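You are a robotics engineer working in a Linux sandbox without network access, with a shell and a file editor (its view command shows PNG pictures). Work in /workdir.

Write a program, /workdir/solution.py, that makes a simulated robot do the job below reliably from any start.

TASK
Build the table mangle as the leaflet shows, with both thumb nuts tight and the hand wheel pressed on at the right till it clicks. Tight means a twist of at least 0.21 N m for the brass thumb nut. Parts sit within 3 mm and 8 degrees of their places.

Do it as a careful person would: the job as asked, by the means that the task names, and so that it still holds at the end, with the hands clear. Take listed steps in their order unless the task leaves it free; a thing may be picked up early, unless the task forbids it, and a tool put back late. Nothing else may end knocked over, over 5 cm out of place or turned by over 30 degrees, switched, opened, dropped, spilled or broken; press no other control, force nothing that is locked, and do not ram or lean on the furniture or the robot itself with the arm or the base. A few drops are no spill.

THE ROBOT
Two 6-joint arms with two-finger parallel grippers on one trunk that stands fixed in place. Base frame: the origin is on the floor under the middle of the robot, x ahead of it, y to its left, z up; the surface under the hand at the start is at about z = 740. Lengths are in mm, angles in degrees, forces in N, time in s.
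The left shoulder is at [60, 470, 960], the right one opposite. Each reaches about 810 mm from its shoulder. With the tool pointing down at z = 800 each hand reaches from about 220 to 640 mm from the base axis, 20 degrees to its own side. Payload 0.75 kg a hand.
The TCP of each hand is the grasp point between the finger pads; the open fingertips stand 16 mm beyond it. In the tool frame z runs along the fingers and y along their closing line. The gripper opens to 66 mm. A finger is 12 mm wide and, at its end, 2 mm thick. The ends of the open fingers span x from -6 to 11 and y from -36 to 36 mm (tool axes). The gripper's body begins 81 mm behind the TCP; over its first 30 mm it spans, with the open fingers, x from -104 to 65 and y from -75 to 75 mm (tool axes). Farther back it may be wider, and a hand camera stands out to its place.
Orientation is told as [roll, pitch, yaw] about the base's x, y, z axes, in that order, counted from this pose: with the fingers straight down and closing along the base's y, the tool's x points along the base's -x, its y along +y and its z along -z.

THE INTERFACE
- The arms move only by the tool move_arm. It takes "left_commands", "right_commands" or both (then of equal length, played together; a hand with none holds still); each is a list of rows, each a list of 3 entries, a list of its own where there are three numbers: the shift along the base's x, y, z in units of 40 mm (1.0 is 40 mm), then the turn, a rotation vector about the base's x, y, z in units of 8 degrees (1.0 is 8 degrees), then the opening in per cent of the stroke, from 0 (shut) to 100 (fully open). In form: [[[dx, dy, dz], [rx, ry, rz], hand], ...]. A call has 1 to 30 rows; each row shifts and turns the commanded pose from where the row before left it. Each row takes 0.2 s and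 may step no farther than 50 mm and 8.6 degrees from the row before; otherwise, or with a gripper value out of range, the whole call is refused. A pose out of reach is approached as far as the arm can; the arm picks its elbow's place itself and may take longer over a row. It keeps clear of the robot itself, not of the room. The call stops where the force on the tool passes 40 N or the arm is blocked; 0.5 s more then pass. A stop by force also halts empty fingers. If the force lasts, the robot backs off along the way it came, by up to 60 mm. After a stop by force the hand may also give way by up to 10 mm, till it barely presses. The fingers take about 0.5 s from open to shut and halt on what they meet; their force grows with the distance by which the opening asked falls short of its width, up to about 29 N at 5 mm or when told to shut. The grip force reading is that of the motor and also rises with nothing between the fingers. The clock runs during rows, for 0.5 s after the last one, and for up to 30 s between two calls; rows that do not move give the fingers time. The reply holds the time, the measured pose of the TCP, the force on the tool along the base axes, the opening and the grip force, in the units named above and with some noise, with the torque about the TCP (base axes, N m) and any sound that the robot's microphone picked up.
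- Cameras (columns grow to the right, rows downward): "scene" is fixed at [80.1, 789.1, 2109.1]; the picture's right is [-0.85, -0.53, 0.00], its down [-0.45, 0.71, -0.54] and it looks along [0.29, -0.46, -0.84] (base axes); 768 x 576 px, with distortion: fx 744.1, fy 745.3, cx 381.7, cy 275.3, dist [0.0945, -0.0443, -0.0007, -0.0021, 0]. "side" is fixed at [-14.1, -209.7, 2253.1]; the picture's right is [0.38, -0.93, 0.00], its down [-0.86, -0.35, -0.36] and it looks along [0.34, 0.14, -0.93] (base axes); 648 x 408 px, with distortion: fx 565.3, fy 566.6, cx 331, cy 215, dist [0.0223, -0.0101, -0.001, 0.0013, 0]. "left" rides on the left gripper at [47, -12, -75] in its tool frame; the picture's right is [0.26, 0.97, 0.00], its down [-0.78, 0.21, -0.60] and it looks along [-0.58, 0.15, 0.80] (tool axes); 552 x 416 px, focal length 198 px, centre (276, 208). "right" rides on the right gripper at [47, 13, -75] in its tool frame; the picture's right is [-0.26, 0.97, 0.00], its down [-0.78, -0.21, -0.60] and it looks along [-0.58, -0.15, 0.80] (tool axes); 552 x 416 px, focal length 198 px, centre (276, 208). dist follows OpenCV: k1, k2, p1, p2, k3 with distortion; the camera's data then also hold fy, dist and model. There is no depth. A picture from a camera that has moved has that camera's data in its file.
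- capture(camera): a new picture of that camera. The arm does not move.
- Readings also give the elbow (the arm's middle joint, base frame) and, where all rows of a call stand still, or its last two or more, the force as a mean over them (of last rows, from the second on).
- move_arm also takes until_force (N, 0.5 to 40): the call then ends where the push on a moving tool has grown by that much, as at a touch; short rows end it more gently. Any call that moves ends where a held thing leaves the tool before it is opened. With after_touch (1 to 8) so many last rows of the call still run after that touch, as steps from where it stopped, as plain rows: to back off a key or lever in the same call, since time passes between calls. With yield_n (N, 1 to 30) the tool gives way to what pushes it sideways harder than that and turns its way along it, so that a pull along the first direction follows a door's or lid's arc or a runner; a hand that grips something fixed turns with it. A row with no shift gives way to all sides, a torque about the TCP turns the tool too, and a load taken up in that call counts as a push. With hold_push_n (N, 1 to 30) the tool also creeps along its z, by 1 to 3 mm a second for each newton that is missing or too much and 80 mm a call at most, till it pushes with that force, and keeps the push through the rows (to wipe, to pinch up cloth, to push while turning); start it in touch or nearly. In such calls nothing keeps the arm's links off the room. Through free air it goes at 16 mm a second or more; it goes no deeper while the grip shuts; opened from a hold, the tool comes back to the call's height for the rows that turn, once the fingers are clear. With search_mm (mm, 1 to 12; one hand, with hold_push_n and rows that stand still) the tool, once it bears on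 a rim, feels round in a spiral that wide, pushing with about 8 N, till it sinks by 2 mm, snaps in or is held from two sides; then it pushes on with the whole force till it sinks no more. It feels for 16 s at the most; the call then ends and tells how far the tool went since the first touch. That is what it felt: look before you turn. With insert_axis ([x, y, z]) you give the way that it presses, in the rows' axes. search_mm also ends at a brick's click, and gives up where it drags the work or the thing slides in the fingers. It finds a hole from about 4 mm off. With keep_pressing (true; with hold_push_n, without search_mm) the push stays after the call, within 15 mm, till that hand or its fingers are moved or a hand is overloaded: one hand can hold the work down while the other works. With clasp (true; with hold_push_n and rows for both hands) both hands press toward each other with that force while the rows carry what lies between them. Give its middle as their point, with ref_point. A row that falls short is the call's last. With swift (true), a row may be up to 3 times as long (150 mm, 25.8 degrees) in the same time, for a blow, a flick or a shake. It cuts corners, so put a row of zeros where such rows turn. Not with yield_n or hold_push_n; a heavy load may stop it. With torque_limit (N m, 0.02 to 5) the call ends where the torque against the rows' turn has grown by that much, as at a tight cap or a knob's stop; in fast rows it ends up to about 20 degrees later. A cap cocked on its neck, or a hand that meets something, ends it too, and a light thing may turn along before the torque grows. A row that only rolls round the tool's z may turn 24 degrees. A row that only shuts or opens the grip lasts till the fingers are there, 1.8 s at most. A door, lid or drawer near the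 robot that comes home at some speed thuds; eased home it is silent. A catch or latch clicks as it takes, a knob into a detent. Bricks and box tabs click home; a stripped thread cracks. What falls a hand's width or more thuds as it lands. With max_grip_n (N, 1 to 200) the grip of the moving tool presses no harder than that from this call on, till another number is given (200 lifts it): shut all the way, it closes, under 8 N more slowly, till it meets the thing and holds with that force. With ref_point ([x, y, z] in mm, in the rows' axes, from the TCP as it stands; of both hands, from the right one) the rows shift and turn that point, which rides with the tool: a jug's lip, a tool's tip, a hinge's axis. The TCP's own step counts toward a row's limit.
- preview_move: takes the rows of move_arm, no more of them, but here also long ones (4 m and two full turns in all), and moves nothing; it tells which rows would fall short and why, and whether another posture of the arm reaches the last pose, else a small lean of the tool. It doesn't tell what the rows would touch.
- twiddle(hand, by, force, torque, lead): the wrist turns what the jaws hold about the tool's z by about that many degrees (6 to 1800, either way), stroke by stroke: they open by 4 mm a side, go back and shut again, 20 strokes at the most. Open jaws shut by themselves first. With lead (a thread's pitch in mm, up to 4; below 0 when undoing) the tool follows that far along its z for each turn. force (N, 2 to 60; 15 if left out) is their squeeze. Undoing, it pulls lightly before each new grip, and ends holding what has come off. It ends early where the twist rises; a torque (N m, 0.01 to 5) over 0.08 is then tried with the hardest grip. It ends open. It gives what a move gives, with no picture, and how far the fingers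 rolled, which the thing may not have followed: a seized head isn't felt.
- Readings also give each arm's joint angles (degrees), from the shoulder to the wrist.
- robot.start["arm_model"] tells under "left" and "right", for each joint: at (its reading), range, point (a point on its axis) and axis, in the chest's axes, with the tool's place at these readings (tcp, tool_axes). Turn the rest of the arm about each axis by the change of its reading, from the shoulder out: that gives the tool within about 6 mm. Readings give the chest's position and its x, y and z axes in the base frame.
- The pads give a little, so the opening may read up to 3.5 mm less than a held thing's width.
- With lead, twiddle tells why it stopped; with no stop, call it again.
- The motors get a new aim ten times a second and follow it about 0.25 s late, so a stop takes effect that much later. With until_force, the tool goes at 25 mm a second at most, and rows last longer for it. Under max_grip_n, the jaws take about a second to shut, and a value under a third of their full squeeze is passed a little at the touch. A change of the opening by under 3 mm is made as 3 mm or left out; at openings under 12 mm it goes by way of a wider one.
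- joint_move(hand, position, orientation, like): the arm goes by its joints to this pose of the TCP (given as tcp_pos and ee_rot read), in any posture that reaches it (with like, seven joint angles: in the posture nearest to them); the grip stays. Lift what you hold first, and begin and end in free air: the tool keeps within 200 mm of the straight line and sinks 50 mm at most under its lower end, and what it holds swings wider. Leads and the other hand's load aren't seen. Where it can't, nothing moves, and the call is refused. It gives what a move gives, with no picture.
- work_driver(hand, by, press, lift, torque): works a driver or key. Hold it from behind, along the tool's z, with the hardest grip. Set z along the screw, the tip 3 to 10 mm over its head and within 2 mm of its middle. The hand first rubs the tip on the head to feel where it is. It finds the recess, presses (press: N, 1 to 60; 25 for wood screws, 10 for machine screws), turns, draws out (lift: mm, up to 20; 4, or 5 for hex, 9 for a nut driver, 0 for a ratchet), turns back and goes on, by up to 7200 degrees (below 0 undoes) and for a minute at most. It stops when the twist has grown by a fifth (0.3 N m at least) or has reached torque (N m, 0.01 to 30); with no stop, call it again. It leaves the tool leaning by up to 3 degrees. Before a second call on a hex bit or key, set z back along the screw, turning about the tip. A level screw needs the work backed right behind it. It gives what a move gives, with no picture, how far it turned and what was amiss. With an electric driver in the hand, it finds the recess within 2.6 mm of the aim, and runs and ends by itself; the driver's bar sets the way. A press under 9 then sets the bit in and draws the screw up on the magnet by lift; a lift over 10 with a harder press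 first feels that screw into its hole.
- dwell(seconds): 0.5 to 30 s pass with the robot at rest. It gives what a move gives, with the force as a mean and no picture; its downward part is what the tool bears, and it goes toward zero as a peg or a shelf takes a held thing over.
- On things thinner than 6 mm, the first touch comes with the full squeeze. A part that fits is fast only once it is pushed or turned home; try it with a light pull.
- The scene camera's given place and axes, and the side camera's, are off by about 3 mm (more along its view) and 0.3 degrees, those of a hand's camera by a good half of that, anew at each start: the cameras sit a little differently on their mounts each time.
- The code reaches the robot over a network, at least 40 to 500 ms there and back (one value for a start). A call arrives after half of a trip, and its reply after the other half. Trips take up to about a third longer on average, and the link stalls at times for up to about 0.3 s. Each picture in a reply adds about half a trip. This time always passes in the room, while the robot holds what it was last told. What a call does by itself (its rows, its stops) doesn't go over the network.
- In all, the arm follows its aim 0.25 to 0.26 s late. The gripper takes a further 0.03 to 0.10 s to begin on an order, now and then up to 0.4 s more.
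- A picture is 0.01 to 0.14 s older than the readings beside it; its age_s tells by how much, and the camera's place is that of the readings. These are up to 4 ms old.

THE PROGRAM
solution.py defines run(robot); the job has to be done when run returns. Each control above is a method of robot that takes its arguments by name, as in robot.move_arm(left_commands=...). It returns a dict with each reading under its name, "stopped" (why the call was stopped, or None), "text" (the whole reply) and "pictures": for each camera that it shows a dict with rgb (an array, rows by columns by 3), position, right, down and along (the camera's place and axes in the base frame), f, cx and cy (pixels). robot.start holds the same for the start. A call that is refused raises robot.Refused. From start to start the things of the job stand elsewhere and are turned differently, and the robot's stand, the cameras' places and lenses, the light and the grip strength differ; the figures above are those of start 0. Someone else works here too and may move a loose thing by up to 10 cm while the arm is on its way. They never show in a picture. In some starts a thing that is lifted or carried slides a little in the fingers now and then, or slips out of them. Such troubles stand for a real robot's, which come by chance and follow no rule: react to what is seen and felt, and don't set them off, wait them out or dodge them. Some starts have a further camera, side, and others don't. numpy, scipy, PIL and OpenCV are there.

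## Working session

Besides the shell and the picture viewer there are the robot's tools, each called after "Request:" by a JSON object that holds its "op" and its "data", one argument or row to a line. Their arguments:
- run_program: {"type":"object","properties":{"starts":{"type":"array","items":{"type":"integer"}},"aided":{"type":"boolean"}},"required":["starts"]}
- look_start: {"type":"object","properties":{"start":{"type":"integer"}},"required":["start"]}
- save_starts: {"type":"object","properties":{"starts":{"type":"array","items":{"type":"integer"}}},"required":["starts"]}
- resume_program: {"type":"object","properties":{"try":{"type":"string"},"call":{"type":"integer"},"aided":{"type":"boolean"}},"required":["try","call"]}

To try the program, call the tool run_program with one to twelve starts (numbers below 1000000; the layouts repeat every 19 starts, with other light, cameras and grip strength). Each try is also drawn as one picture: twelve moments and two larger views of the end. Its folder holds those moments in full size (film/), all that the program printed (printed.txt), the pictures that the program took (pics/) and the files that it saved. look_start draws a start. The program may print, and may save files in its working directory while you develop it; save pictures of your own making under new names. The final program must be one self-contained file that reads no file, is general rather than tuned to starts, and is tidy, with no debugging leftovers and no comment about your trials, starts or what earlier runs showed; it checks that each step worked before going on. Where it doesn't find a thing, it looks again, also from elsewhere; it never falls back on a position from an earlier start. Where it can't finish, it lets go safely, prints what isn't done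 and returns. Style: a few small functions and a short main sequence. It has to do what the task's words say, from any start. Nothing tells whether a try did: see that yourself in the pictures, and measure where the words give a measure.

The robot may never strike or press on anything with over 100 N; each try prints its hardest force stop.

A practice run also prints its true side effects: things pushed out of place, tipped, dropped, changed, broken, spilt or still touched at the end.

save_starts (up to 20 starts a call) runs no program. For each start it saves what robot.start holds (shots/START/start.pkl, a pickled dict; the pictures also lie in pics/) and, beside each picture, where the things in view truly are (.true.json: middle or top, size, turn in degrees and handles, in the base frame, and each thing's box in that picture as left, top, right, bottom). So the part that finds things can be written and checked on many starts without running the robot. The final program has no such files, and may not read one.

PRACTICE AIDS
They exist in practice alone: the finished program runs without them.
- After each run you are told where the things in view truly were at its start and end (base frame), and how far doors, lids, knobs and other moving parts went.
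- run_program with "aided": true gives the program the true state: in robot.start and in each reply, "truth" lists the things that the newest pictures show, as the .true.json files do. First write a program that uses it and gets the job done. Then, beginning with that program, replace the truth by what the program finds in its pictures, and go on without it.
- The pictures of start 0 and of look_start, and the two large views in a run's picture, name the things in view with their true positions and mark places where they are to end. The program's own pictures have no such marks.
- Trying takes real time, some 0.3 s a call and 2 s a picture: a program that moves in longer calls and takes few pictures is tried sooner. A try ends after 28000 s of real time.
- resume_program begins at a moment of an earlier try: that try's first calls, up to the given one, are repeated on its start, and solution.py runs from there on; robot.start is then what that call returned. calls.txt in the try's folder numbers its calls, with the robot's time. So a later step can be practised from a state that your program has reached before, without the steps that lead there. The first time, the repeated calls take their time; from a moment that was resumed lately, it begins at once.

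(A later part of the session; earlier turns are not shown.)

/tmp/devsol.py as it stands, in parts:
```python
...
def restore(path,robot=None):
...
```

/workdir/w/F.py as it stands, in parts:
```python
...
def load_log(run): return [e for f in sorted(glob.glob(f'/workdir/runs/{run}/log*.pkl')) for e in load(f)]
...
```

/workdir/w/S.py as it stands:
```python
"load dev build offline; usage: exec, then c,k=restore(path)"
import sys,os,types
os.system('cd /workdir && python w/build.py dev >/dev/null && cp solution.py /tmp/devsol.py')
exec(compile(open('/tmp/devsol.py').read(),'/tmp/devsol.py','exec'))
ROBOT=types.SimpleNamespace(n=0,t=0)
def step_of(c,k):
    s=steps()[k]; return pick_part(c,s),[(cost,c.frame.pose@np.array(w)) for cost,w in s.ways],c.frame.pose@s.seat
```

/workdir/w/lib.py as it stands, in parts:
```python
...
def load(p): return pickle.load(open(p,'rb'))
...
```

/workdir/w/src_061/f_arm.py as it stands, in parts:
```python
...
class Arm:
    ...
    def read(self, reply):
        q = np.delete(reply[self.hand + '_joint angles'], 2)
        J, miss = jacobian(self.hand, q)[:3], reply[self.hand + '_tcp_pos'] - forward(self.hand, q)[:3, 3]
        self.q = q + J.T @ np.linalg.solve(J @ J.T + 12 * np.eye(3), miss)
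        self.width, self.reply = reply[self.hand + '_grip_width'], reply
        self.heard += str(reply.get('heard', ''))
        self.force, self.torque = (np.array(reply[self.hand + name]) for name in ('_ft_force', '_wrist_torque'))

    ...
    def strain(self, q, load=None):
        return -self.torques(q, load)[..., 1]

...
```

Request:
{"op": "run_program", "data": {
  "starts": [115,116,119,123,113,117]
}}

```text
start 115: the program ran to its end; ended at 104 s after 68 calls; force stops 0; side effects: none; picture: runs/062_start115/film.png
truly, at the start (base frame, mm): drip pan middle [412.0, -161.0, 752.0], turned -107.0 degrees; wooden bearing middle [413.0, 309.0, 753.0], turned -79.0 degrees; pressure block middle [469.0, 88.0, 754.0], turned -125.0 degrees; rubber buffer middle [412.0, 21.0, 752.0], turned -70.0 degrees; wooden bearing middle [423.0, 239.0, 753.0], turned -70.0 degrees; pressure block middle [463.0, 170.0, 754.0], turned -108.0 degrees; rubber buffer middle [471.0, -40.0, 752.0], turned -72.0 degrees; grey roller middle [694.0, 465.0, 768.0], turned -152.0 degrees; cream roller middle [612.0, 438.0, 768.0], turned 28.0 degrees; top bar middle [491.0, 451.0, 753.0], turned -91.0 degrees; feed board middle [385.0, 477.0, 746.0], turned -81.0 degrees; brass thumb nut middle [562.0, -89.0, 748.0], turned -70.0 degrees; brass thumb nut middle [502.0, -142.0, 748.0], turned -125.0 degrees; hand wheel middle [596.0, -208.0, 757.0], turned -103.0 degrees
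truly, at the end (base frame, mm): drip pan middle [412.0, -161.0, 752.0], turned -107.0 degrees; wooden bearing middle [413.0, 309.0, 753.0], turned -79.0 degrees; pressure block middle [469.0, 88.0, 754.0], turned -125.0 degrees; rubber buffer middle [412.0, 21.0, 752.0], turned -70.0 degrees; wooden bearing middle [423.0, 239.0, 753.0], turned -70.0 degrees; pressure block middle [463.0, 170.0, 754.0], turned -108.0 degrees; rubber buffer middle [471.0, -40.0, 752.0], turned -72.0 degrees; grey roller middle [694.0, 465.0, 768.0], turned -152.0 degrees; cream roller middle [612.0, 438.0, 768.0], turned 28.0 degrees; top bar middle [491.0, 451.0, 753.0], turned -91.0 degrees; feed board middle [385.0, 477.0, 746.0], turned -81.0 degrees; brass thumb nut middle [562.0, -89.0, 748.0], turned -70.0 degrees; brass thumb nut middle [502.0, -142.0, 748.0], turned -125.0 degrees; hand wheel middle [596.0, -208.0, 757.0], turned -103.0 degrees; mangle leaflet middle [811.0, -235.0, 873.0], turned -92.0 degrees

start 116: the program ran to its end; ended at 492 s after 286 calls; force stops 0; side effects: none; picture: runs/062_start116/film.png
truly, at the start (base frame, mm): drip pan middle [432.0, -233.0, 752.0], turned -96.0 degrees; wooden bearing middle [454.0, 224.0, 753.0], turned -104.0 degrees; pressure block middle [362.0, 75.0, 754.0], turned -111.0 degrees; rubber buffer middle [465.0, -19.0, 752.0], turned -100.0 degrees; wooden bearing middle [424.0, 84.0, 753.0], turned -110.0 degrees; pressure block middle [376.0, 20.0, 754.0], turned -120.0 degrees; rubber buffer middle [407.0, -96.0, 752.0], turned -81.0 degrees; grey roller middle [688.0, 433.0, 768.0], turned 163.0 degrees; cream roller middle [612.0, 472.0, 768.0], turned -17.0 degrees; top bar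 middle [505.0, 404.0, 753.0], turned -85.0 degrees; feed board middle [386.0, 424.0, 746.0], turned -99.0 degrees; brass thumb nut middle [539.0, -129.0, 748.0], turned -105.0 degrees; brass thumb nut middle [543.0, -191.0, 748.0], turned -85.0 degrees; hand wheel middle [631.0, -172.0, 757.0], turned -84.0 degrees
truly, at the end (base frame, mm): drip pan middle [590.0, 101.0, 764.0], turned -89.0 degrees; wooden bearing middle [454.0, 224.0, 753.0], turned -104.0 degrees; pressure block middle [362.0, 75.0, 754.0], turned -111.0 degrees; rubber buffer middle [465.0, -19.0, 752.0], turned -100.0 degrees; wooden bearing middle [424.0, 84.0, 753.0], turned -110.0 degrees; pressure block middle [376.0, 20.0, 754.0], turned -120.0 degrees; rubber buffer middle [407.0, -96.0, 752.0], turned -80.0 degrees; grey roller middle [688.0, 433.0, 768.0], turned 163.0 degrees; cream roller middle [612.0, 472.0, 768.0], turned -17.0 degrees; top bar middle [505.0, 404.0, 753.0], turned -85.0 degrees; feed board middle [386.0, 424.0, 746.0], turned -99.0 degrees; brass thumb nut middle [539.0, -129.0, 748.0], turned -105.0 degrees; brass thumb nut middle [543.0, -191.0, 748.0], turned -85.0 degrees; hand wheel middle [631.0, -172.0, 757.0], turned -84.0 degrees; roller rest middle [652.0, 460.0, 748.0], turned -108.0 degrees; mangle leaflet middle [871.0, -124.0, 873.0], turned -83.0 degrees

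start 119: the program ran to its end; ended at 290 s after 182 calls; force stops 0; side effects: none; picture: runs/062_start119/film.png
truly, at the start (base frame, mm): drip pan middle [433.0, -281.0, 752.0], turned -87.0 degrees; wooden bearing middle [531.0, 242.0, 753.0], turned -123.0 degrees; pressure block middle [485.0, 90.0, 754.0], turned -110.0 degrees; rubber buffer middle [511.0, 14.0, 752.0], turned -110.0 degrees; wooden bearing middle [469.0, 179.0, 753.0], turned -59.0 degrees; pressure block middle [433.0, -43.0, 754.0], turned -124.0 degrees; rubber buffer middle [425.0, 28.0, 752.0], turned -103.0 degrees; grey roller middle [706.0, 375.0, 768.0], turned -172.0 degrees; cream roller middle [620.0, 378.0, 768.0], turned 8.0 degrees; top bar middle [526.0, 425.0, 753.0], turned -85.0 degrees; feed board middle [420.0, 422.0, 746.0], turned -92.0 degrees; brass thumb nut middle [555.0, -201.0, 748.0], turned -106.0 degrees; brass thumb nut middle [588.0, -280.0, 748.0], turned -86.0 degrees; hand wheel middle [665.0, -178.0, 757.0], turned -66.0 degrees
truly, at the end (base frame, mm): drip pan middle [639.0, 101.0, 764.0], turned -90.0 degrees; wooden bearing middle [531.0, 242.0, 753.0], turned -123.0 degrees; pressure block middle [485.0, 90.0, 754.0], turned -110.0 degrees; rubber buffer middle [511.0, 14.0, 752.0], turned -110.0 degrees; wooden bearing middle [469.0, 179.0, 753.0], turned -59.0 degrees; pressure block middle [433.0, -43.0, 754.0], turned -124.0 degrees; rubber buffer middle [425.0, 28.0, 752.0], turned -103.0 degrees; grey roller middle [706.0, 375.0, 768.0], turned -172.0 degrees; cream roller middle [620.0, 378.0, 768.0], turned 8.0 degrees; top bar middle [526.0, 425.0, 753.0], turned -85.0 degrees; feed board middle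 [420.0, 422.0, 746.0], turned -92.0 degrees; brass thumb nut middle [555.0, -201.0, 748.0], turned -106.0 degrees; brass thumb nut middle [588.0, -280.0, 748.0], turned -86.0 degrees; hand wheel middle [665.0, -178.0, 757.0], turned -66.0 degrees; roller rest middle [662.0, 384.0, 748.0], turned -82.0 degrees; mangle leaflet middle [847.0, -181.0, 873.0], turned -92.0 degrees

start 123: the program ran to its end; ended at 260 s after 172 calls; force stops 0; side effects: none; picture: runs/062_start123/film.png
truly, at the start (base frame, mm): drip pan middle [406.0, -242.0, 752.0], turned -71.0 degrees; wooden bearing middle [403.0, 238.0, 753.0], turned -113.0 degrees; pressure block middle [461.0, 62.0, 754.0], turned -89.0 degrees; rubber buffer middle [457.0, -19.0, 752.0], turned -68.0 degrees; wooden bearing middle [431.0, 159.0, 753.0], turned -75.0 degrees; pressure block middle [517.0, -56.0, 754.0], turned -103.0 degrees; rubber buffer middle [411.0, 12.0, 752.0], turned -67.0 degrees; grey roller middle [680.0, 407.0, 768.0], turned -161.0 degrees; cream roller middle [595.0, 393.0, 768.0], turned 19.0 degrees; top bar middle [473.0, 403.0, 753.0], turned -93.0 degrees; feed board middle [375.0, 394.0, 746.0], turned -94.0 degrees; brass thumb nut middle [532.0, -196.0, 748.0], turned -61.0 degrees; brass thumb nut middle [573.0, -267.0, 748.0], turned -119.0 degrees; hand wheel middle [673.0, -282.0, 757.0], turned -102.0 degrees
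truly, at the end (base frame, mm): drip pan middle [589.0, 101.0, 764.0], turned 90.0 degrees; wooden bearing middle [403.0, 238.0, 753.0], turned -113.0 degrees; pressure block middle [461.0, 62.0, 754.0], turned -89.0 degrees; rubber buffer middle [457.0, -19.0, 752.0], turned -68.0 degrees; wooden bearing middle [431.0, 159.0, 753.0], turned -75.0 degrees; pressure block middle [517.0, -56.0, 754.0], turned -103.0 degrees; rubber buffer middle [411.0, 12.0, 752.0], turned -67.0 degrees; grey roller middle [680.0, 407.0, 768.0], turned -161.0 degrees; cream roller middle [595.0, 393.0, 768.0], turned 19.0 degrees; top bar middle [473.0, 403.0, 753.0], turned -93.0 degrees; feed board middle [375.0, 394.0, 746.0], turned -94.0 degrees; brass thumb nut middle [532.0, -196.0, 748.0], turned -61.0 degrees; brass thumb nut middle [573.0, -267.0, 748.0], turned -119.0 degrees; hand wheel middle [673.0, -282.0, 757.0], turned -102.0 degrees; roller rest middle [635.0, 407.0, 748.0], turned -71.0 degrees

start 113: the program ran to its end; ended at 268 s after 173 calls; force stops 0; side effects: none; picture: runs/062_start113/film.png
truly, at the start (base frame, mm): drip pan middle [408.0, -223.0, 752.0], turned -82.0 degrees; wooden bearing middle [424.0, 240.0, 753.0], turned -126.0 degrees; pressure block middle [384.0, 91.0, 754.0], turned -63.0 degrees; rubber buffer middle [445.0, 48.0, 752.0], turned -88.0 degrees; wooden bearing middle [531.0, 284.0, 753.0], turned -126.0 degrees; pressure block middle [390.0, -10.0, 754.0], turned -99.0 degrees; rubber buffer middle [534.0, -67.0, 752.0], turned -82.0 degrees; grey roller middle [719.0, 390.0, 768.0], turned 172.0 degrees; cream roller middle [637.0, 415.0, 768.0], turned -8.0 degrees; top bar middle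 [509.0, 468.0, 753.0], turned -76.0 degrees; feed board middle [372.0, 436.0, 746.0], turned -91.0 degrees; brass thumb nut middle [549.0, -126.0, 748.0], turned -79.0 degrees; brass thumb nut middle [625.0, -323.0, 748.0], turned -84.0 degrees; hand wheel middle [610.0, -229.0, 757.0], turned -87.0 degrees
truly, at the end (base frame, mm): drip pan middle [590.0, 101.0, 764.0], turned -89.0 degrees; wooden bearing middle [424.0, 240.0, 753.0], turned -126.0 degrees; pressure block middle [384.0, 91.0, 754.0], turned -63.0 degrees; rubber buffer middle [445.0, 48.0, 752.0], turned -88.0 degrees; wooden bearing middle [531.0, 284.0, 753.0], turned -126.0 degrees; pressure block middle [390.0, -10.0, 754.0], turned -99.0 degrees; rubber buffer middle [534.0, -67.0, 752.0], turned -82.0 degrees; grey roller middle [719.0, 390.0, 768.0], turned 172.0 degrees; cream roller middle [637.0, 415.0, 768.0], turned -8.0 degrees; top bar middle [509.0, 468.0, 753.0], turned -76.0 degrees; feed board middle [372.0, 436.0, 746.0], turned -91.0 degrees; brass thumb nut middle [549.0, -126.0, 748.0], turned -79.0 degrees; brass thumb nut middle [625.0, -323.0, 748.0], turned -84.0 degrees; hand wheel middle [610.0, -229.0, 757.0], turned -87.0 degrees; roller rest middle [679.0, 409.0, 748.0], turned -98.0 degrees; mangle leaflet middle [842.0, -87.0, 873.0], turned -105.0 degrees

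start 117: the program ran to its end; ended at 354 s after 212 calls; force stops 0; side effects: none; picture: runs/062_start117/film.png
truly, at the start (base frame, mm): drip pan middle [434.0, -237.0, 752.0], turned -81.0 degrees; wooden bearing middle [436.0, 214.0, 753.0], turned -76.0 degrees; pressure block middle [388.0, 45.0, 754.0], turned -86.0 degrees; rubber buffer middle [417.0, -58.0, 752.0], turned -101.0 degrees; wooden bearing middle [430.0, 159.0, 753.0], turned -87.0 degrees; pressure block middle [367.0, -26.0, 754.0], turned -89.0 degrees; rubber buffer middle [513.0, -139.0, 752.0], turned -57.0 degrees; grey roller middle [672.0, 431.0, 768.0], turned -166.0 degrees; cream roller middle [586.0, 424.0, 768.0], turned 14.0 degrees; top bar middle [470.0, 459.0, 753.0], turned -90.0 degrees; feed board middle [377.0, 442.0, 746.0], turned -87.0 degrees; brass thumb nut middle [568.0, -140.0, 748.0], turned -110.0 degrees; brass thumb nut middle [509.0, -253.0, 748.0], turned -90.0 degrees; hand wheel middle [595.0, -234.0, 757.0], turned -81.0 degrees
truly, at the end (base frame, mm): drip pan middle [591.0, 101.0, 764.0], turned -90.0 degrees; wooden bearing middle [436.0, 214.0, 753.0], turned -76.0 degrees; pressure block middle [388.0, 45.0, 754.0], turned -86.0 degrees; rubber buffer middle [417.0, -58.0, 752.0], turned -101.0 degrees; wooden bearing middle [430.0, 159.0, 753.0], turned -87.0 degrees; pressure block middle [367.0, -26.0, 754.0], turned -89.0 degrees; rubber buffer middle [513.0, -139.0, 752.0], turned -57.0 degrees; grey roller middle [672.0, 431.0, 768.0], turned -166.0 degrees; cream roller middle [586.0, 424.0, 768.0], turned 14.0 degrees; top bar middle [470.0, 459.0, 753.0], turned -90.0 degrees; feed board middle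 [377.0, 442.0, 746.0], turned -87.0 degrees; brass thumb nut middle [568.0, -140.0, 748.0], turned -110.0 degrees; brass thumb nut middle [509.0, -253.0, 748.0], turned -90.0 degrees; hand wheel middle [595.0, -234.0, 757.0], turned -81.0 degrees; roller rest middle [627.0, 434.0, 748.0], turned -76.0 degrees; mangle leaflet middle [815.0, -124.0, 873.0], turned -80.0 degrees
```

```bash
cd /workdir; python w/sum.py 062 | grep -v '^ *$' | sed -E 's/@[0-9]+//g' | grep -v '!cpu' | cut -c1-300 | uniq -c; cat src/i_plan.py
```

```text
      1 062_start113 L18 | 0 T P lt18^ s67 
      1 062_start115 L1 <68 stopped (right hand): the arm was blocked> 
      1    !Traceback (most recent call last):
      1    !<run_path>.Stopped: the right arm was stopped (right hand): the arm was blocked; the commanded pose is now the
      1 062_start116 L2 | 0 T P <125 thud stopped (right hand): the held thing left the tool> 
      1    !the right arm was stopped (right hand): the held thing left the tool; the commanded pose is now the measured o
      1    !the drip pan slipped out of the fingers
      1    T P 
      1    !the drip pan was not where it had been
      1    rt48v T P lt18^ s68 
      1 062_start117 L3 | 0 T P <125 stopped (right hand): the held thing left the tool> 
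      1    !the right arm was stopped (right hand): the held thing left the tool; the commanded pose is now the measured o
      1    !the drip pan slipped out of the fingers
      1    T P lt18^ s64 
      1 062_start119 L5 | 0 T P lt29^ s72 
      1 062_start123 L9 | 0 T L T lt35^ s61 
# ---------------------------------------------------------------- choosing arms and grips

BACK_OFF, WIDE, NARROW = 40, 14, 8  # how far the hand draws back; how far the fingers open to take and to let go
SIGHT_LINE = unit(np.array([-44, 0, 81.0]))  # of a hand camera to a held part; depth along it is seen poorly
Move = collections.namedtuple('Move', 'kind arm grip width bend way cost taker', defaults=[None])


def reach_cost(q):
    least = leeway(q).min(-1)
    return np.where(least > -1.5, 5 / (np.maximum(least, -1.5) + 3) + np.maximum(-least, 0), np.inf)


def lowest(shape, poses):
    """Height of the lowest corner of a shape that is made of boxes, at each of the poses."""
    up = poses[..., 2, :3]
    return poses[..., 2, 3] + (up @ (shape.high + shape.low).T - abs(up) @ (shape.high - shape.low).T).min(-1) / 2


class Moves:
    """All arms, grips and wrist bends with which a part may go along one of the ways, or back along it.

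    A cost is a hope until its move has been checked. A hold is the number of an arm and a grip."""

    def __init__(self, kind, cell, part, grips, ways, spare):
        self.kind, self.arms, self.spare, self.part = kind, list(cell.arms.values()), spare, part
        self.grips, self.widths, grip_costs, self.least_gaps = grips
        self.obstacles = cell.things(part) + [cell.table, PLATFORM] + cell.unseen
        way_costs, self.ways = (np.array(column) for column in zip(*ways))
        ends = self.ways[:, -1] @ self.grips[:, None]
        grip, way = np.nonzero(lowest(PALM['left'], ends) > cell.table.pose[2, 3])
        hopes = np.array([[reach_cost(arm.joints(ends[grip, way], bend)[:, None]) for bend in (1, -1)] for arm in self.arms])
        self.arm, flipped, i = np.nonzero(np.isfinite(hopes))
        self.grip, self.way, self.bend, self.hold = grip[i], way[i], 1 - 2 * flipped, 2 * grip[i] + self.arm
        self.fee = way_costs[self.way] + grip_costs[self.grip] / 2
        if kind == 'put':
            sight = ends[self.grip, self.way, :3, :3] @ SIGHT_LINE
            ahead = unit(self.ways[:, -1, :3, 3] - self.ways[:, -2, :3, 3])[self.way]
            self.fee += 1.2 * norm(np.cross(sight, ahead), axis=1)
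        self.cost = self.fee + hopes[np.isfinite(hopes)] + 0.25
        self.checked = np.zeros(len(self.cost), bool)

    def check(self, chosen):
        for number, arm in enumerate(self.arms):
            i = chosen[self.arm[chosen] == number]
            way, g = self.ways[self.way[i]], self.grip[i]
            tools = np.insert(way, -1, (way[:, -2] + way[:, -1]) / 2, axis=1) @ self.grips[g, None]
            tools = np.concatenate([tools, tools[:, -1:] @ [shift(z=-BACK_OFF * k) for k in (0, 0.5, 1)]], 1)
            q, count = arm.joints(tools, self.bend[i, None]), tools.shape[1]
            opening = np.minimum(self.widths[g, None] + self.spare * (np.arange(count) >= count - 3), STROKE)
            gap = np.where(abs(np.diff(q, axis=1)).max((1, 2)) < 50, 12.0, 0)
            for coarse, k in itertools.product((6, 1), np.roll(range(count), 3)):
                alive = np.flatnonzero(gap > self.least_gaps[g])
                for shape, poses, spacing in arm.pieces(q[alive, k], opening[alive, k]):
                    gap[alive] = np.minimum(gap[alive], gaps(shape, poses, self.obstacles, spacing * coarse, 12))
            strain = arm.strain(q, None if self.kind == 'slide' else self.part).max(1)
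            cost = self.fee[i] + reach_cost(q) + 3 / np.maximum(gap, 1) + 2 * np.maximum(strain - MOST_STRAIN + 1, 0)
            self.cost[i] = np.where((gap > self.least_gaps[g]) & ((strain < MOST_STRAIN) | (self.kind == 'put')), cost, np.inf)
        self.checked[chosen] = True

    def move(self, i):
        g = self.grip[i]
        return Move(self.kind, self.arms[self.arm[i]], self.grips[g], self.widths[g], self.bend[i],
                    self.ways[self.way[i]], self.cost[i])


class Handovers:
    """Pairs of moves with which one arm may pass a part to the other in the air."""

    def __init__(self, cell, part, grips, wishes):
        u = cell.random.uniform
        poses = turn(Y, u(-50, 50, 40)) @ turn(Z, u(0, 360, 40)) @ turn(X, u(-15, 15, 40))
        poses[:, :3, 3] = u([380, -80, 980], [440, 80, 1040], (40, 3))
        self.moves = m = Moves('pass', cell, part, grips, [(0, [pose, pose]) for pose in poses], WIDE)
        pairs, palms = [np.zeros((2, 0), int)], m.grips[m.grip] @ [0, 0, -90, 1]
        for way, arm in itertools.product(range(40), range(2)):
            odds = [np.exp(-m.cost - wish[m.hold]) * (m.way == way) * (m.arm == (arm + k) % 2) for k, wish in enumerate(wishes)]
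            if min(map(np.sum, odds)) > 0:
                drawn = np.array([cell.random.choice(len(p), 20000, p=p / p.sum()) for p in odds])
                apart = norm(palms[drawn[0]] - palms[drawn[1]], axis=1) > 142
                pairs.append(np.unique(drawn[:, apart][:, :600], axis=1))
        self.giver, self.taker = np.hstack(pairs)
        self.cost, self.checked = m.cost[self.giver] + m.cost[self.taker], np.zeros(len(self.giver), bool)

    def check(self, chosen):
        m = self.moves
        for number in range(2):
            i = chosen[m.arm[self.giver[chosen]] == number]
            gap = np.full(len(i), 25.0)
            for backs in ((0, 0), (0, BACK_OFF), (BACK_OFF, 0)):
                alive, pieces = np.flatnonzero(gap > 12), []
                for arm, j, back in zip(np.roll(m.arms, number), (self.giver[i[alive]], self.taker[i[alive]]), backs):
                    q = arm.joints(m.ways[m.way[j], -1] @ m.grips[m.grip[j]] @ shift(z=-back), m.bend[j])
                    gap[alive] *= leeway(q) > 3
                    pieces.append(arm.pieces(np.nan_to_num(q), m.widths[m.grip[j]] + WIDE)[1:])
                for (a, at, spacing), (b, there, _) in itertools.product(*pieces):
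                    gap[alive] = np.minimum(gap[alive], gaps(a, inv(there) @ at, [Body(b, np.eye(4))], 3 * spacing, 25))
            self.cost[i] += np.where(gap > 12, 25 / np.maximum(gap, 1) - 1, np.inf)
        self.checked[chosen] = True

    def move(self, i):
        return self.moves.move(self.giver[i])._replace(taker=self.moves.move(self.taker[i]), cost=self.cost[i])


def least_by(keys, costs, count):
    least = np.full(count, np.inf)
    np.minimum.at(least, keys, costs)
    return least


def cheapest(start, chain, limit):
    """Cost and moves of the cheapest path through the chain, if it is under the limit.

    Each link is a table with the states that its moves lead from and to; start is the cost of each first state."""
    size = len(start) + 1000
    for turn_number in range(40):
        costs = [table.cost + 0.12 * turn_number * ~table.checked + 1e-9 * np.arange(len(table.cost)) for table, _, _ in chain]
        before, after = [start[chain[0][1]]], [0]
        for (_, _, out), (_, into, _), cost in zip(chain, chain[1:], costs):
            before.append(least_by(out, before[-1] + cost, size)[into])
        for (_, into, _), (_, _, out), cost in zip(chain[::-1], chain[-2::-1], costs[::-1]):
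            after.insert(0, least_by(into, after[0] + cost, size)[out])
        totals = [sum(terms) for terms in zip(before, costs, after)]
        if totals[0].min(initial=np.inf) > limit + 0.12 * turn_number * len(chain):
            break
        best = [(table, total.argmin()) for (table, _, _), total in zip(chain, totals)]
        if all(table.checked[i] for table, i in best):
            return totals[0].min(), [table.move(i) for table, i in best]
        for (table, _, _), total in zip(chain, totals):
            i = np.flatnonzero(~table.checked & (total < np.inf))
            table.check(i[np.argsort(total[i])[:int(80 * 1.5 ** min(turn_number, 10))]])
    return np.inf, None


def lifts(poses, turns):
    return [(0, [shift(z=30) @ pose @ T, pose @ T]) for pose in poses for T in turns]


def is_vacant(cell, part, places, keep_free=()):
    """At which of the poses the part would lie on the table, with room around it."""
    corners = carry(inv(cell.table.pose) @ places, part.shape.corners)
    inside = (corners[..., 0] > TABLE.corners[0, 0] + 3) & (abs(corners[..., 1]) < TABLE.corners[-1, 1] - 60)
    return inside.all(1) & (gaps(part.shape, places, [*cell.things(part), *keep_free], 8, 40) > 25)


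def free_places(cell, part, any_side=False):
    """Where the part may lie on the table, upright or on any side, near the front edge; between the arms if there is room."""
    rests = part.rests[1:] if part.shape in ROLLERS else part.rests if any_side else part.rests[:1]
    poses = [turn(Z, yaw) @ rest for rest in rests
             for yaw in range(0, 360 if rest[2, 2] < 0.99 else 1 if part.shape in (NUT, BUFFER) else 180, 20)]
    for xs, ys in ((range(-245, -190, 25), range(-220, 200, 30)), (range(-245, -50, 35), range(-450, 450, 45))):
        places = np.array([cell.table.pose @ shift(x, y) @ pose for x, y, pose in itertools.product(xs, ys, poses)])
        if len(places := places[is_vacant(cell, part, places)]) > 2:
            return cell.random.permutation(places)[:min(10 + 6 * len(poses), 60 * len(rests))]
    raise NoWay(f'there is no room to lay the {part.name} down')


def route(cell, part, ways):
    """The moves that bring the part to the end of one of the ways: directly, or changing grip on the way."""
    ways, holder = [(cost, np.array(way) @ T) for cost, way in ways for T in part.turns], cell.holder(part)
    grips = part.all_grips()
    start, first, found = np.zeros(2 * len(part.grips)), [], (np.inf, None)
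    if holder:
        held, number = [np.array([x]) for x in (inv(part.in_tool), part.held_width, 0, 0.3)], int(holder.hand == 'right')
        put = Moves('put', cell, part, held, ways, NARROW)
        found = cheapest(np.where(np.arange(2) == number, 0, np.inf), [(put, put.hold, put.hold)], 20)
        if found[0] < 6:
            return found[1]
        grips = [np.concatenate(pair) for pair in zip(grips, held)]
        start = np.where(np.arange(len(start) + 2) == len(start) + number, 0, np.inf)
    else:
        take = Moves('take', cell, part, grips, lifts([part.pose], part.turns), WIDE)
        first = [(take, take.hold, take.hold)]
    put = Moves('put', cell, part, grips, ways, NARROW)
    last = [(put, put.hold, put.hold)]

    def consider(fee, middle):
        nonlocal found
        cost, moves = cheapest(start + fee, first + middle + last, min(found[0], 40))
        found = min(found, (cost, moves), key=lambda pair: pair[0])

    def laid(any_side):
        places, turns = free_places(cell, part, any_side), part.turns[::3 if len(part.turns) > 2 else 1]
        lay = Moves('lay', cell, part, grips, lifts(places, turns), WIDE)
        return [(lay, lay.hold, lay.way // len(turns)), (lay, lay.way // len(turns), lay.hold)]

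    if not holder:
        consider(0, [])
    if found[0] > 7:
        consider(3, laid(False))
    if found[0] > 10 and part.shape.radius > 60:
        sources = start + (least_by(take.hold, take.cost, len(start)) if first else 0)
        goals = least_by(put.hold, put.cost, len(start))
        for stages in ([sources, goals], [sources, np.zeros(len(start)), goals]):
            if found[0] > 4 + 4 * len(stages):
                tables = [Handovers(cell, part, grips, wishes) for wishes in itertools.pairwise(stages)]
                consider(4 * len(tables), [(h, h.moves.hold[h.giver], h.moves.hold[h.taker]) for h in tables])
    for times in (1, 2, 3):
        if not found[1]:
            consider(3 * times, laid(True) * times)
    if not found[1]:
        raise NoWay(f'no way to bring the {part.name} to its place')
    return found[1]
```

```bash
cd /workdir; grep -v '^ *$' runs/062_start115/printed.txt | cut -c1-150 | grep -v '\^\^' | head -50; tail -8 runs/062_start115/calls.txt | cut -c1-260; cat src/b_kin.py
```

```text
[4 7s] sight left 0.79 2 1
[7 11s] sight left 0.8 2 2
[10 16s] sight left 0.78 2 3
[13 20s] sight left 0.76 2 4
[18 27s] sight left 0.81 2 5
[25 36s] sight left 0.75 2 6
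[28 40s] sight left 0.75 2 7
[32 47s] sight left 0.73 2 8
[35 50s] sight left 0.76 2 9
[40 58s] sight right 0.74 2 10
[43 62s] sight right 0.76 2 11
[47 69s] sight right 0.8 2 12
[51 76s] sight right 0.76 2 13
[54 81s] sight right 0.77 2 14
[57 86s] sight right 0.74 2 15
[60 90s] sight right 0.76 2 16
[64 96s] sight right 0.78 2 17
[67 101s] sight right 0.81 2 18
[67 101s] frame [590.3 147.5 739.9   0.    0.   -0.3] 18 [array([ 0.7, -0. ,  0.2, -1.4, -0.8,  5. , -1.2, -1. ,  1.8, -0.1,  0. ,  0. , -0.1, -0.9, -
[68 104s] EVENT None stopped (right hand): the arm was blocked; the commanded pose is now the measured one
Traceback (most recent call last):
  File "solution.py", line 2186, in run
    try: body(R)
  File "solution.py", line 2245, in job
    c,k0=begin(robot,RESUME); FIX(c)
  File "solution.py", line 2230, in begin
    find_parts(c); return c,0
  File "solution.py", line 1491, in find_parts
    views += [cell.overview(arm_for(cell, y), y) for y in tour]
  File "solution.py", line 1174, in overview
    return self.go_look(arm, points, (370, 450), slant, flattest=50)
  File "solution.py", line 1081, in go_look
    self.travel(arm, q[best], min(margin, 15 + margin / 2))
  File "solution.py", line 1044, in travel
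    arm.swing(q)
  File "solution.py", line 787, in swing
    if heavy or not self.joint_move(q):
  File "solution.py", line 781, in joint_move
    self.take_in(reply)
  File "solution.py", line 727, in take_in
    raise Stopped(f'the {self.hand} arm was {reply["stopped"]}')
<run_path>.Stopped: the right arm was stopped (right hand): the arm was blocked; the commanded pose is now the measured one
cpu 22 calls 68
61 92.8 s joint_move
62 94.3 s joint_move
63 95.9 s joint_move
64 96.0 s capture
65 99.1 s joint_move
66 100.8 s joint_move
67 100.9 s capture
68 103.7 s joint_move
# ---------------------------------------------------------------- kinematics

SIDE = {'left': -1, 'right': 1}
UPPER_ARM, FOREARM, HAND_LENGTH = (60, 0, 300), 300, 199.7


def shoulder(hand):
    return np.array([60, -470 * SIDE[hand], 960.0])


def links(hand, q):
    """Poses of upper arm, forearm, wrist and tool for joint angles q."""
    s, q = SIDE[hand], np.moveaxis(np.asarray(q, float), -1, 0)
    upper = shift(*shoulder(hand)) @ turn(Z, s * q[0]) @ turn(Y, q[1])
    fore = upper @ shift(*UPPER_ARM) @ turn(Y, q[2])
    wrist = fore @ shift(z=FOREARM) @ turn(Z, s * q[3]) @ turn(Y, q[4])
    return upper, fore, wrist, wrist @ turn(Z, s * q[5]) @ shift(z=HAND_LENGTH)


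def forward(hand, q):
    return links(hand, q)[3]


def inverse(hand, T, bend):
    """Joint angles for tool pose(s) T, the wrist bent by the sign of bend; NaN if well out of reach."""
    s, a, b = SIDE[hand], norm(UPPER_ARM), FOREARM
    w = T[..., :3, 3] - HAND_LENGTH * T[..., :3, 2] - shoulder(hand)
    span, crook = norm(w, axis=-1), np.arctan2(UPPER_ARM[0], UPPER_ARM[2])
    d = np.where(span < a + b + 4, np.minimum(span, a + b - 0.2), np.nan)
    with np.errstate(invalid='ignore'):
        elbow = np.arccos((d * d - a * a - b * b) / (2 * a * b)) + crook
        lift = np.arccos(w[..., 2] / span) - np.arccos((d * d + a * a - b * b) / (2 * a * d)) - crook
    waist = np.arctan2(w[..., 1], w[..., 0])
    M = turn(Y, -np.degrees(lift + elbow)) @ turn(Z, -np.degrees(waist)) @ T
    k = np.where(np.asarray(bend) < 0, -1, 1)
    return np.degrees(np.stack([s * waist, lift, elbow,
                                s * np.arctan2(k * M[..., 1, 2], k * M[..., 0, 2]),
                                k * np.arccos(np.clip(M[..., 2, 2], -1, 1)),
                                s * np.arctan2(k * M[..., 2, 1], -k * M[..., 2, 0])], -1))


def jacobian(hand, q):
    """Tool step per degree of each joint (6 x 6)."""
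    return step_between(forward(hand, q), forward(hand, q + 0.01 * np.eye(6))).T / 0.01


def stages(a, b):
    """Stops on the way between two rows of joint angles, close enough to leave no doubt of the posture.

    The wrist passes its straight position with the other joints at rest."""
    corners = [a, b]
    if a[4] * b[4] < 0:
        straight, bend = a + (b - a) * a[4] / (a[4] - b[4]), np.eye(6)[4] * 9 * np.sign(a[4])
        corners = [a, straight + bend, straight - bend, b]
    return [q for u, v in itertools.pairwise(corners)
            for q in np.linspace(u, v, int((abs(v - u) / [45, 30, 45, 55, 55, 100]).max()) + 2)[1:]]


def fill_in(stops, spacing):
    """Rows of joint angles along the stops, such that the hand moves by about spacing mm a row."""
    levers = np.radians([800, 800, 500, 250, 250, 120])
    return np.vstack([stops[0], *[np.linspace(a, b, int(norm((b - a) * levers) / spacing) + 2)[1:]
                                  for a, b in itertools.pairwise(stops)]])


def leeway(q):
    """Degrees left to the nearest joint limit or singular posture; negative if there are none."""
    q = np.moveaxis(q, -1, 0)
    room = [110 - abs(q[0]), 68 - q[1], q[1] + 60, q[2] - 18, 160 - q[2], 168 - abs(q[3]),
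            abs(q[4]) - 10, 116 - q[4], q[4] + 98, 168 - abs(q[5])]
    return np.nan_to_num(np.min(room, axis=0), nan=-99)
```

View /workdir/runs/062_start115/film.png

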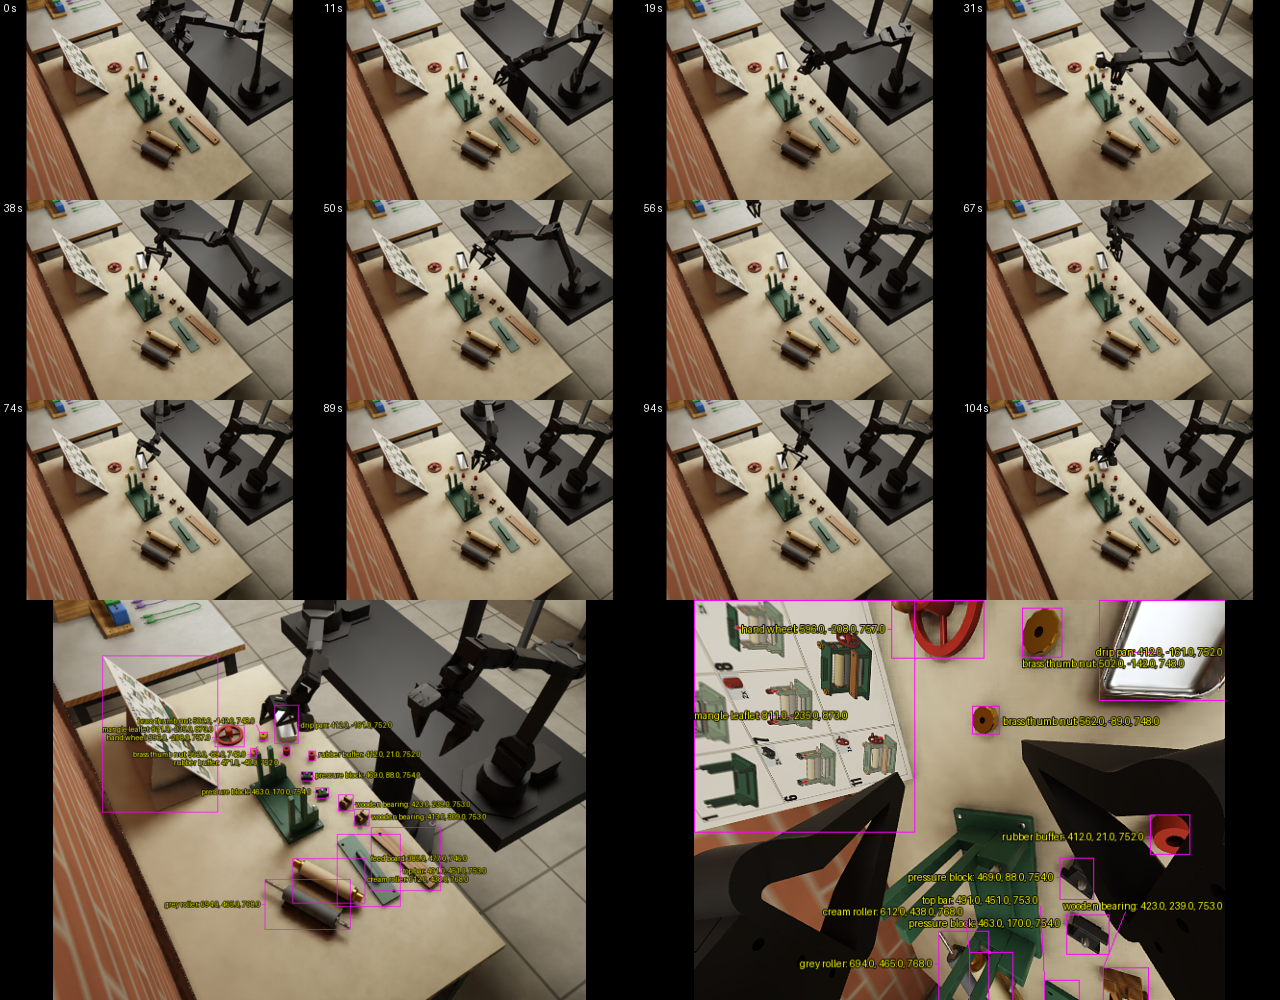

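```bash
cd /workdir; cat > w/blk.py <<'EOF'
exec(open('/workdir/w/F.py').read())
c,k=restore('runs/054_start83/snap_0.pkl'); rows=[]
for d in sorted(sum((glob.glob(f'runs/{r}*') for r in sys.argv[1:]),[])):
    L=[e for e in load_log(d[5:]) if 'left_tcp_pos' in e[2]]
    for (_,_,a),(name,kw,b) in itertools.pairwise(L):
        h=kw.get('hand') or ('left' if 'left_commands' in kw else 'right'); q0,q1=(np.delete(r[h+'_joint angles'],2) for r in (a,b)); arm=c.arms[h]
        bl='blocked' in str(b.get('stopped'))
        if name=='joint_move':
            g=np.delete(kw['like'],2); rows.append((bl,g[1]-q0[1],arm.strain(q0),arm.strain(g),arm.strain(np.linspace(q0,g,9)).max(),b['t']-a['t'],*(q1-g)))
        if bl: print(d[5:],name,h,q0,'->',np.delete(kw['like'],2) if 'like' in kw else len(kw[h+'_commands']),'got',q1,'strain',arm.strain(np.array([q0,q1])),round(b['t']-a['t'],1))
rows=np.array(rows); pickle.dump(rows,open('/tmp/jm.pkl','wb')); print(len(rows))
i=np.argsort(-rows[:,7])[:12]; print(rows[i])
EOF
timeout 550 python -u w/blk.py 054 060 061 062
```

```text
061_start117 joint_move left [ 59.6  63.5  52.4  61.4  25.9 -74.7] -> [ 56.2  41.1  61.8  63.4  32.4 -81. ] got [ 56.3  58.5  61.7  62.7  31.9 -80.2] strain [9.3 9. ] 5.6
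061_start117 joint_move left [  62.3   59.7   57.2  149.1  -20.3 -139.4] -> [  58.9   30.6   65.8  145.4  -21.9 -142.1] got [  59.6   54.4   64.7  146.   -21.1 -140.7] strain [9.2 8.9] 5.4
062_start115 joint_move right [ 67.2  61.9  34.6 -51.1  58.3  -1.2] -> [ 53.2  38.7  44.9 -35.1  80.  -28.4] got [ 53.9  54.8  44.1 -36.7  77.7 -26.4] strain [9.4 8.8] 2.9
7869
[[  1.  -29.1   9.2   7.9   9.2   5.4   0.7  23.8  -1.1   0.6   0.8   1.4]
 [  0.  -18.    7.2   5.2   7.2   2.1   7.6  18.  -32.2  18.2  10.7 -42.1]
 [  1.  -22.4   9.3   8.5   9.3   5.6   0.1  17.4  -0.1  -0.7  -0.5   0.8]
 [  1.  -23.2   9.4   8.1   9.4   2.9   0.7  16.1  -0.8  -1.6  -2.3   2. ]
 [  0.  -13.6   5.7   5.1   5.7   5.   -0.   13.6  -3.8  -0.1   0.2  -0.3]
 [  0.   -8.5   8.9   8.4   8.9   2.6  -0.    3.1  -1.1   0.    0.9  -0.4]
 [  0.   -3.8   7.5   7.2   7.5   1.7  -0.    3.   -0.    0.3   0.9  -0.3]
 [  0.  -11.2   9.1   8.6   9.1   1.3   0.    3.   -0.9  -0.3   1.   -0. ]
 [  0.   -8.6   9.1   8.9   9.1   1.5   0.    3.   -0.7  -0.2   0.7   0.3]
 [  0.   -1.7   7.2   7.3   7.3   1.8  -0.    3.    0.2   0.6   0.7  -0.4]
 [  0.   -8.5   8.9   8.5   8.9   2.9   0.    3.   -0.7  -0.4   0.4   0.5]
 [  0.   -5.3   6.6   6.2   6.6   1.7   0.    2.9  -0.2   0.2   1.1  -0.3]]
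```

```bash
cd /workdir; cat > /tmp/t.py <<'EOF'
exec(open('/workdir/w/F.py').read())
r=load('/tmp/jm.pkl')
for lo,hi in ((7,8),(8,8.5),(8.5,8.8),(8.8,9),(9,9.2),(9.2,9.4),(9.4,9.8)):
    print(lo,hi,[(int(m.sum()),int(r[m,0].sum()),round(np.median(r[m,5]),1) if m.any() else 0) for a,b in ((2,8),(8,15),(15,22),(22,40)) for m in [(r[:,2]>lo)&(r[:,2]<=hi)&(-r[:,1]>a)&(-r[:,1]<=b)]])
for run in ('062_start115','061_start117'):
    for e in load_log(run):
        if 'blocked' in str(e[2].get('stopped')): print(e[1],'\n',e[2]['text'][:900])
EOF
python /tmp/t.py | cut -c1-400 | head -50
```

```text
7 8 [(361, 0, 1.8), (340, 0, 1.7), (123, 0, 1.6), (183, 0, 1.9)]
8 8.5 [(144, 0, 1.8), (223, 0, 1.7), (71, 0, 1.5), (63, 0, 1.7)]
8.5 8.8 [(83, 0, 1.8), (150, 0, 1.6), (24, 0, 1.7), (53, 0, 1.5)]
8.8 9 [(29, 0, 1.8), (103, 0, 1.8), (20, 0, 2.3), (29, 0, 1.5)]
9 9.2 [(11, 0, 1.7), (62, 0, 2.0), (15, 0, 2.7), (8, 1, 2.9)]
9.2 9.4 [(6, 0, 3.0), (18, 0, 2.5), (4, 0, 2.0), (6, 2, 3.2)]
9.4 9.8 [(0, 0, 0), (6, 0, 3.2), (0, 0, 0), (0, 0, 0)]
{'hand': 'right', 'position': [500.9917884428, -69.6931598241832, 1033.4000554782558], 'orientation': [-38.45976192952674, 3.001929900728237, 81.68266471503789], 'like': [53.17367924085753, 38.728045609528614, 0.0, 44.945150595873244, -35.085144558055674, 80.03391069157162, -28.394406251362053]} 
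 t: 103.7
left_tcp_pos: [390.9, 469.6, 1199.7]
left_ee_rot: [-0.1, -15.2, -0.1]
left_ft_force: [0.4, 0.1, 2.2]
left_wrist_torque: [0.05, 0.07, -0.01]
left_grip_width: 66.0
left_grip_force: 0.1
left_joint angles: [0.0, -9.9, 0.0, 74.9, 0.1, 99.9, -0.1]
left_elbow: [67.0, 470.1, 1266.1]
right_tcp_pos: [503.8, -59.1, 876.5]
right_ee_rot: [-33.6, 14.3, 83.0]
right_ft_force: [-1.5, -1.8, -1.4]
right_wrist_torque: [0.02, 0.01, -0.02]
right_grip_width: 66.0
right_grip_force: 0.0
right_joint angles: [53.9, 54.8, 0.0, 44.1, -36.7, 77.7, -26.4]
right_elbow: [224.9, -244.0, 1084.0]
chest position: [-0.0, 0.0, 960.1]
chest axes: [[1.0, 0.0, 0.0], [0.0, 1.0, 0.0], [0.0, 0.0, 1.0]]
stops so far: 1
stopped (right hand): the arm was blocked; the commanded pose is now the measured one
{'hand': 'left', 'position': [363.02646333585596, -155.58915914453112, 995.4303155110932], 'orientation': [14.425550590687761, -64.16572600932827, -104.07465760410662], 'like': [56.24975380865573, 41.07623131738143, 0.0, 61.83203151727136, 63.43360509911533, 32.36112953760912, -80.95831434420772]} 
 t: 402.1
left_tcp_pos: [352.7, -138.2, 787.8]
left_ee_rot: [-5.6, -50.3, -86.6]
left_ft_force: [0.6, -0.6, -2.8]
left_wrist_torque: [0.11, 0.11, -0.06]
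left_grip_width: 2.2
left_grip_force: 33.6
left_joint angles: [56.3, 58.5, 0.0, 61.7, 62.7, 31.9, -80.2]
left_elbow: [219.0, 231.0, 1065.9]
right_tcp_pos: [390.0, -470.8, 1200.3]
right_ee_rot: [-0.2, -15.1, 0.1]
right_ft_force: [-0.3, -1.3, 0.6]
right_wrist_torque: [0.02, 0.04, 0.0]
right_grip_width: 15.4
right_grip_force: 0.0
right_joint angles: [0.0, -10.0, 0.0, 74.9, -0.2, 100.0, -0.2]
right_elbow: [66.2, -470.1, 1266.0]
chest position: [-0.1, -0.0, 959.8]
chest axes: [[1.0, 0.0, 0.0], [0.0, 1.0, 0.0], [0.0, 0.0, 1.0]]
stops so far: 1
```

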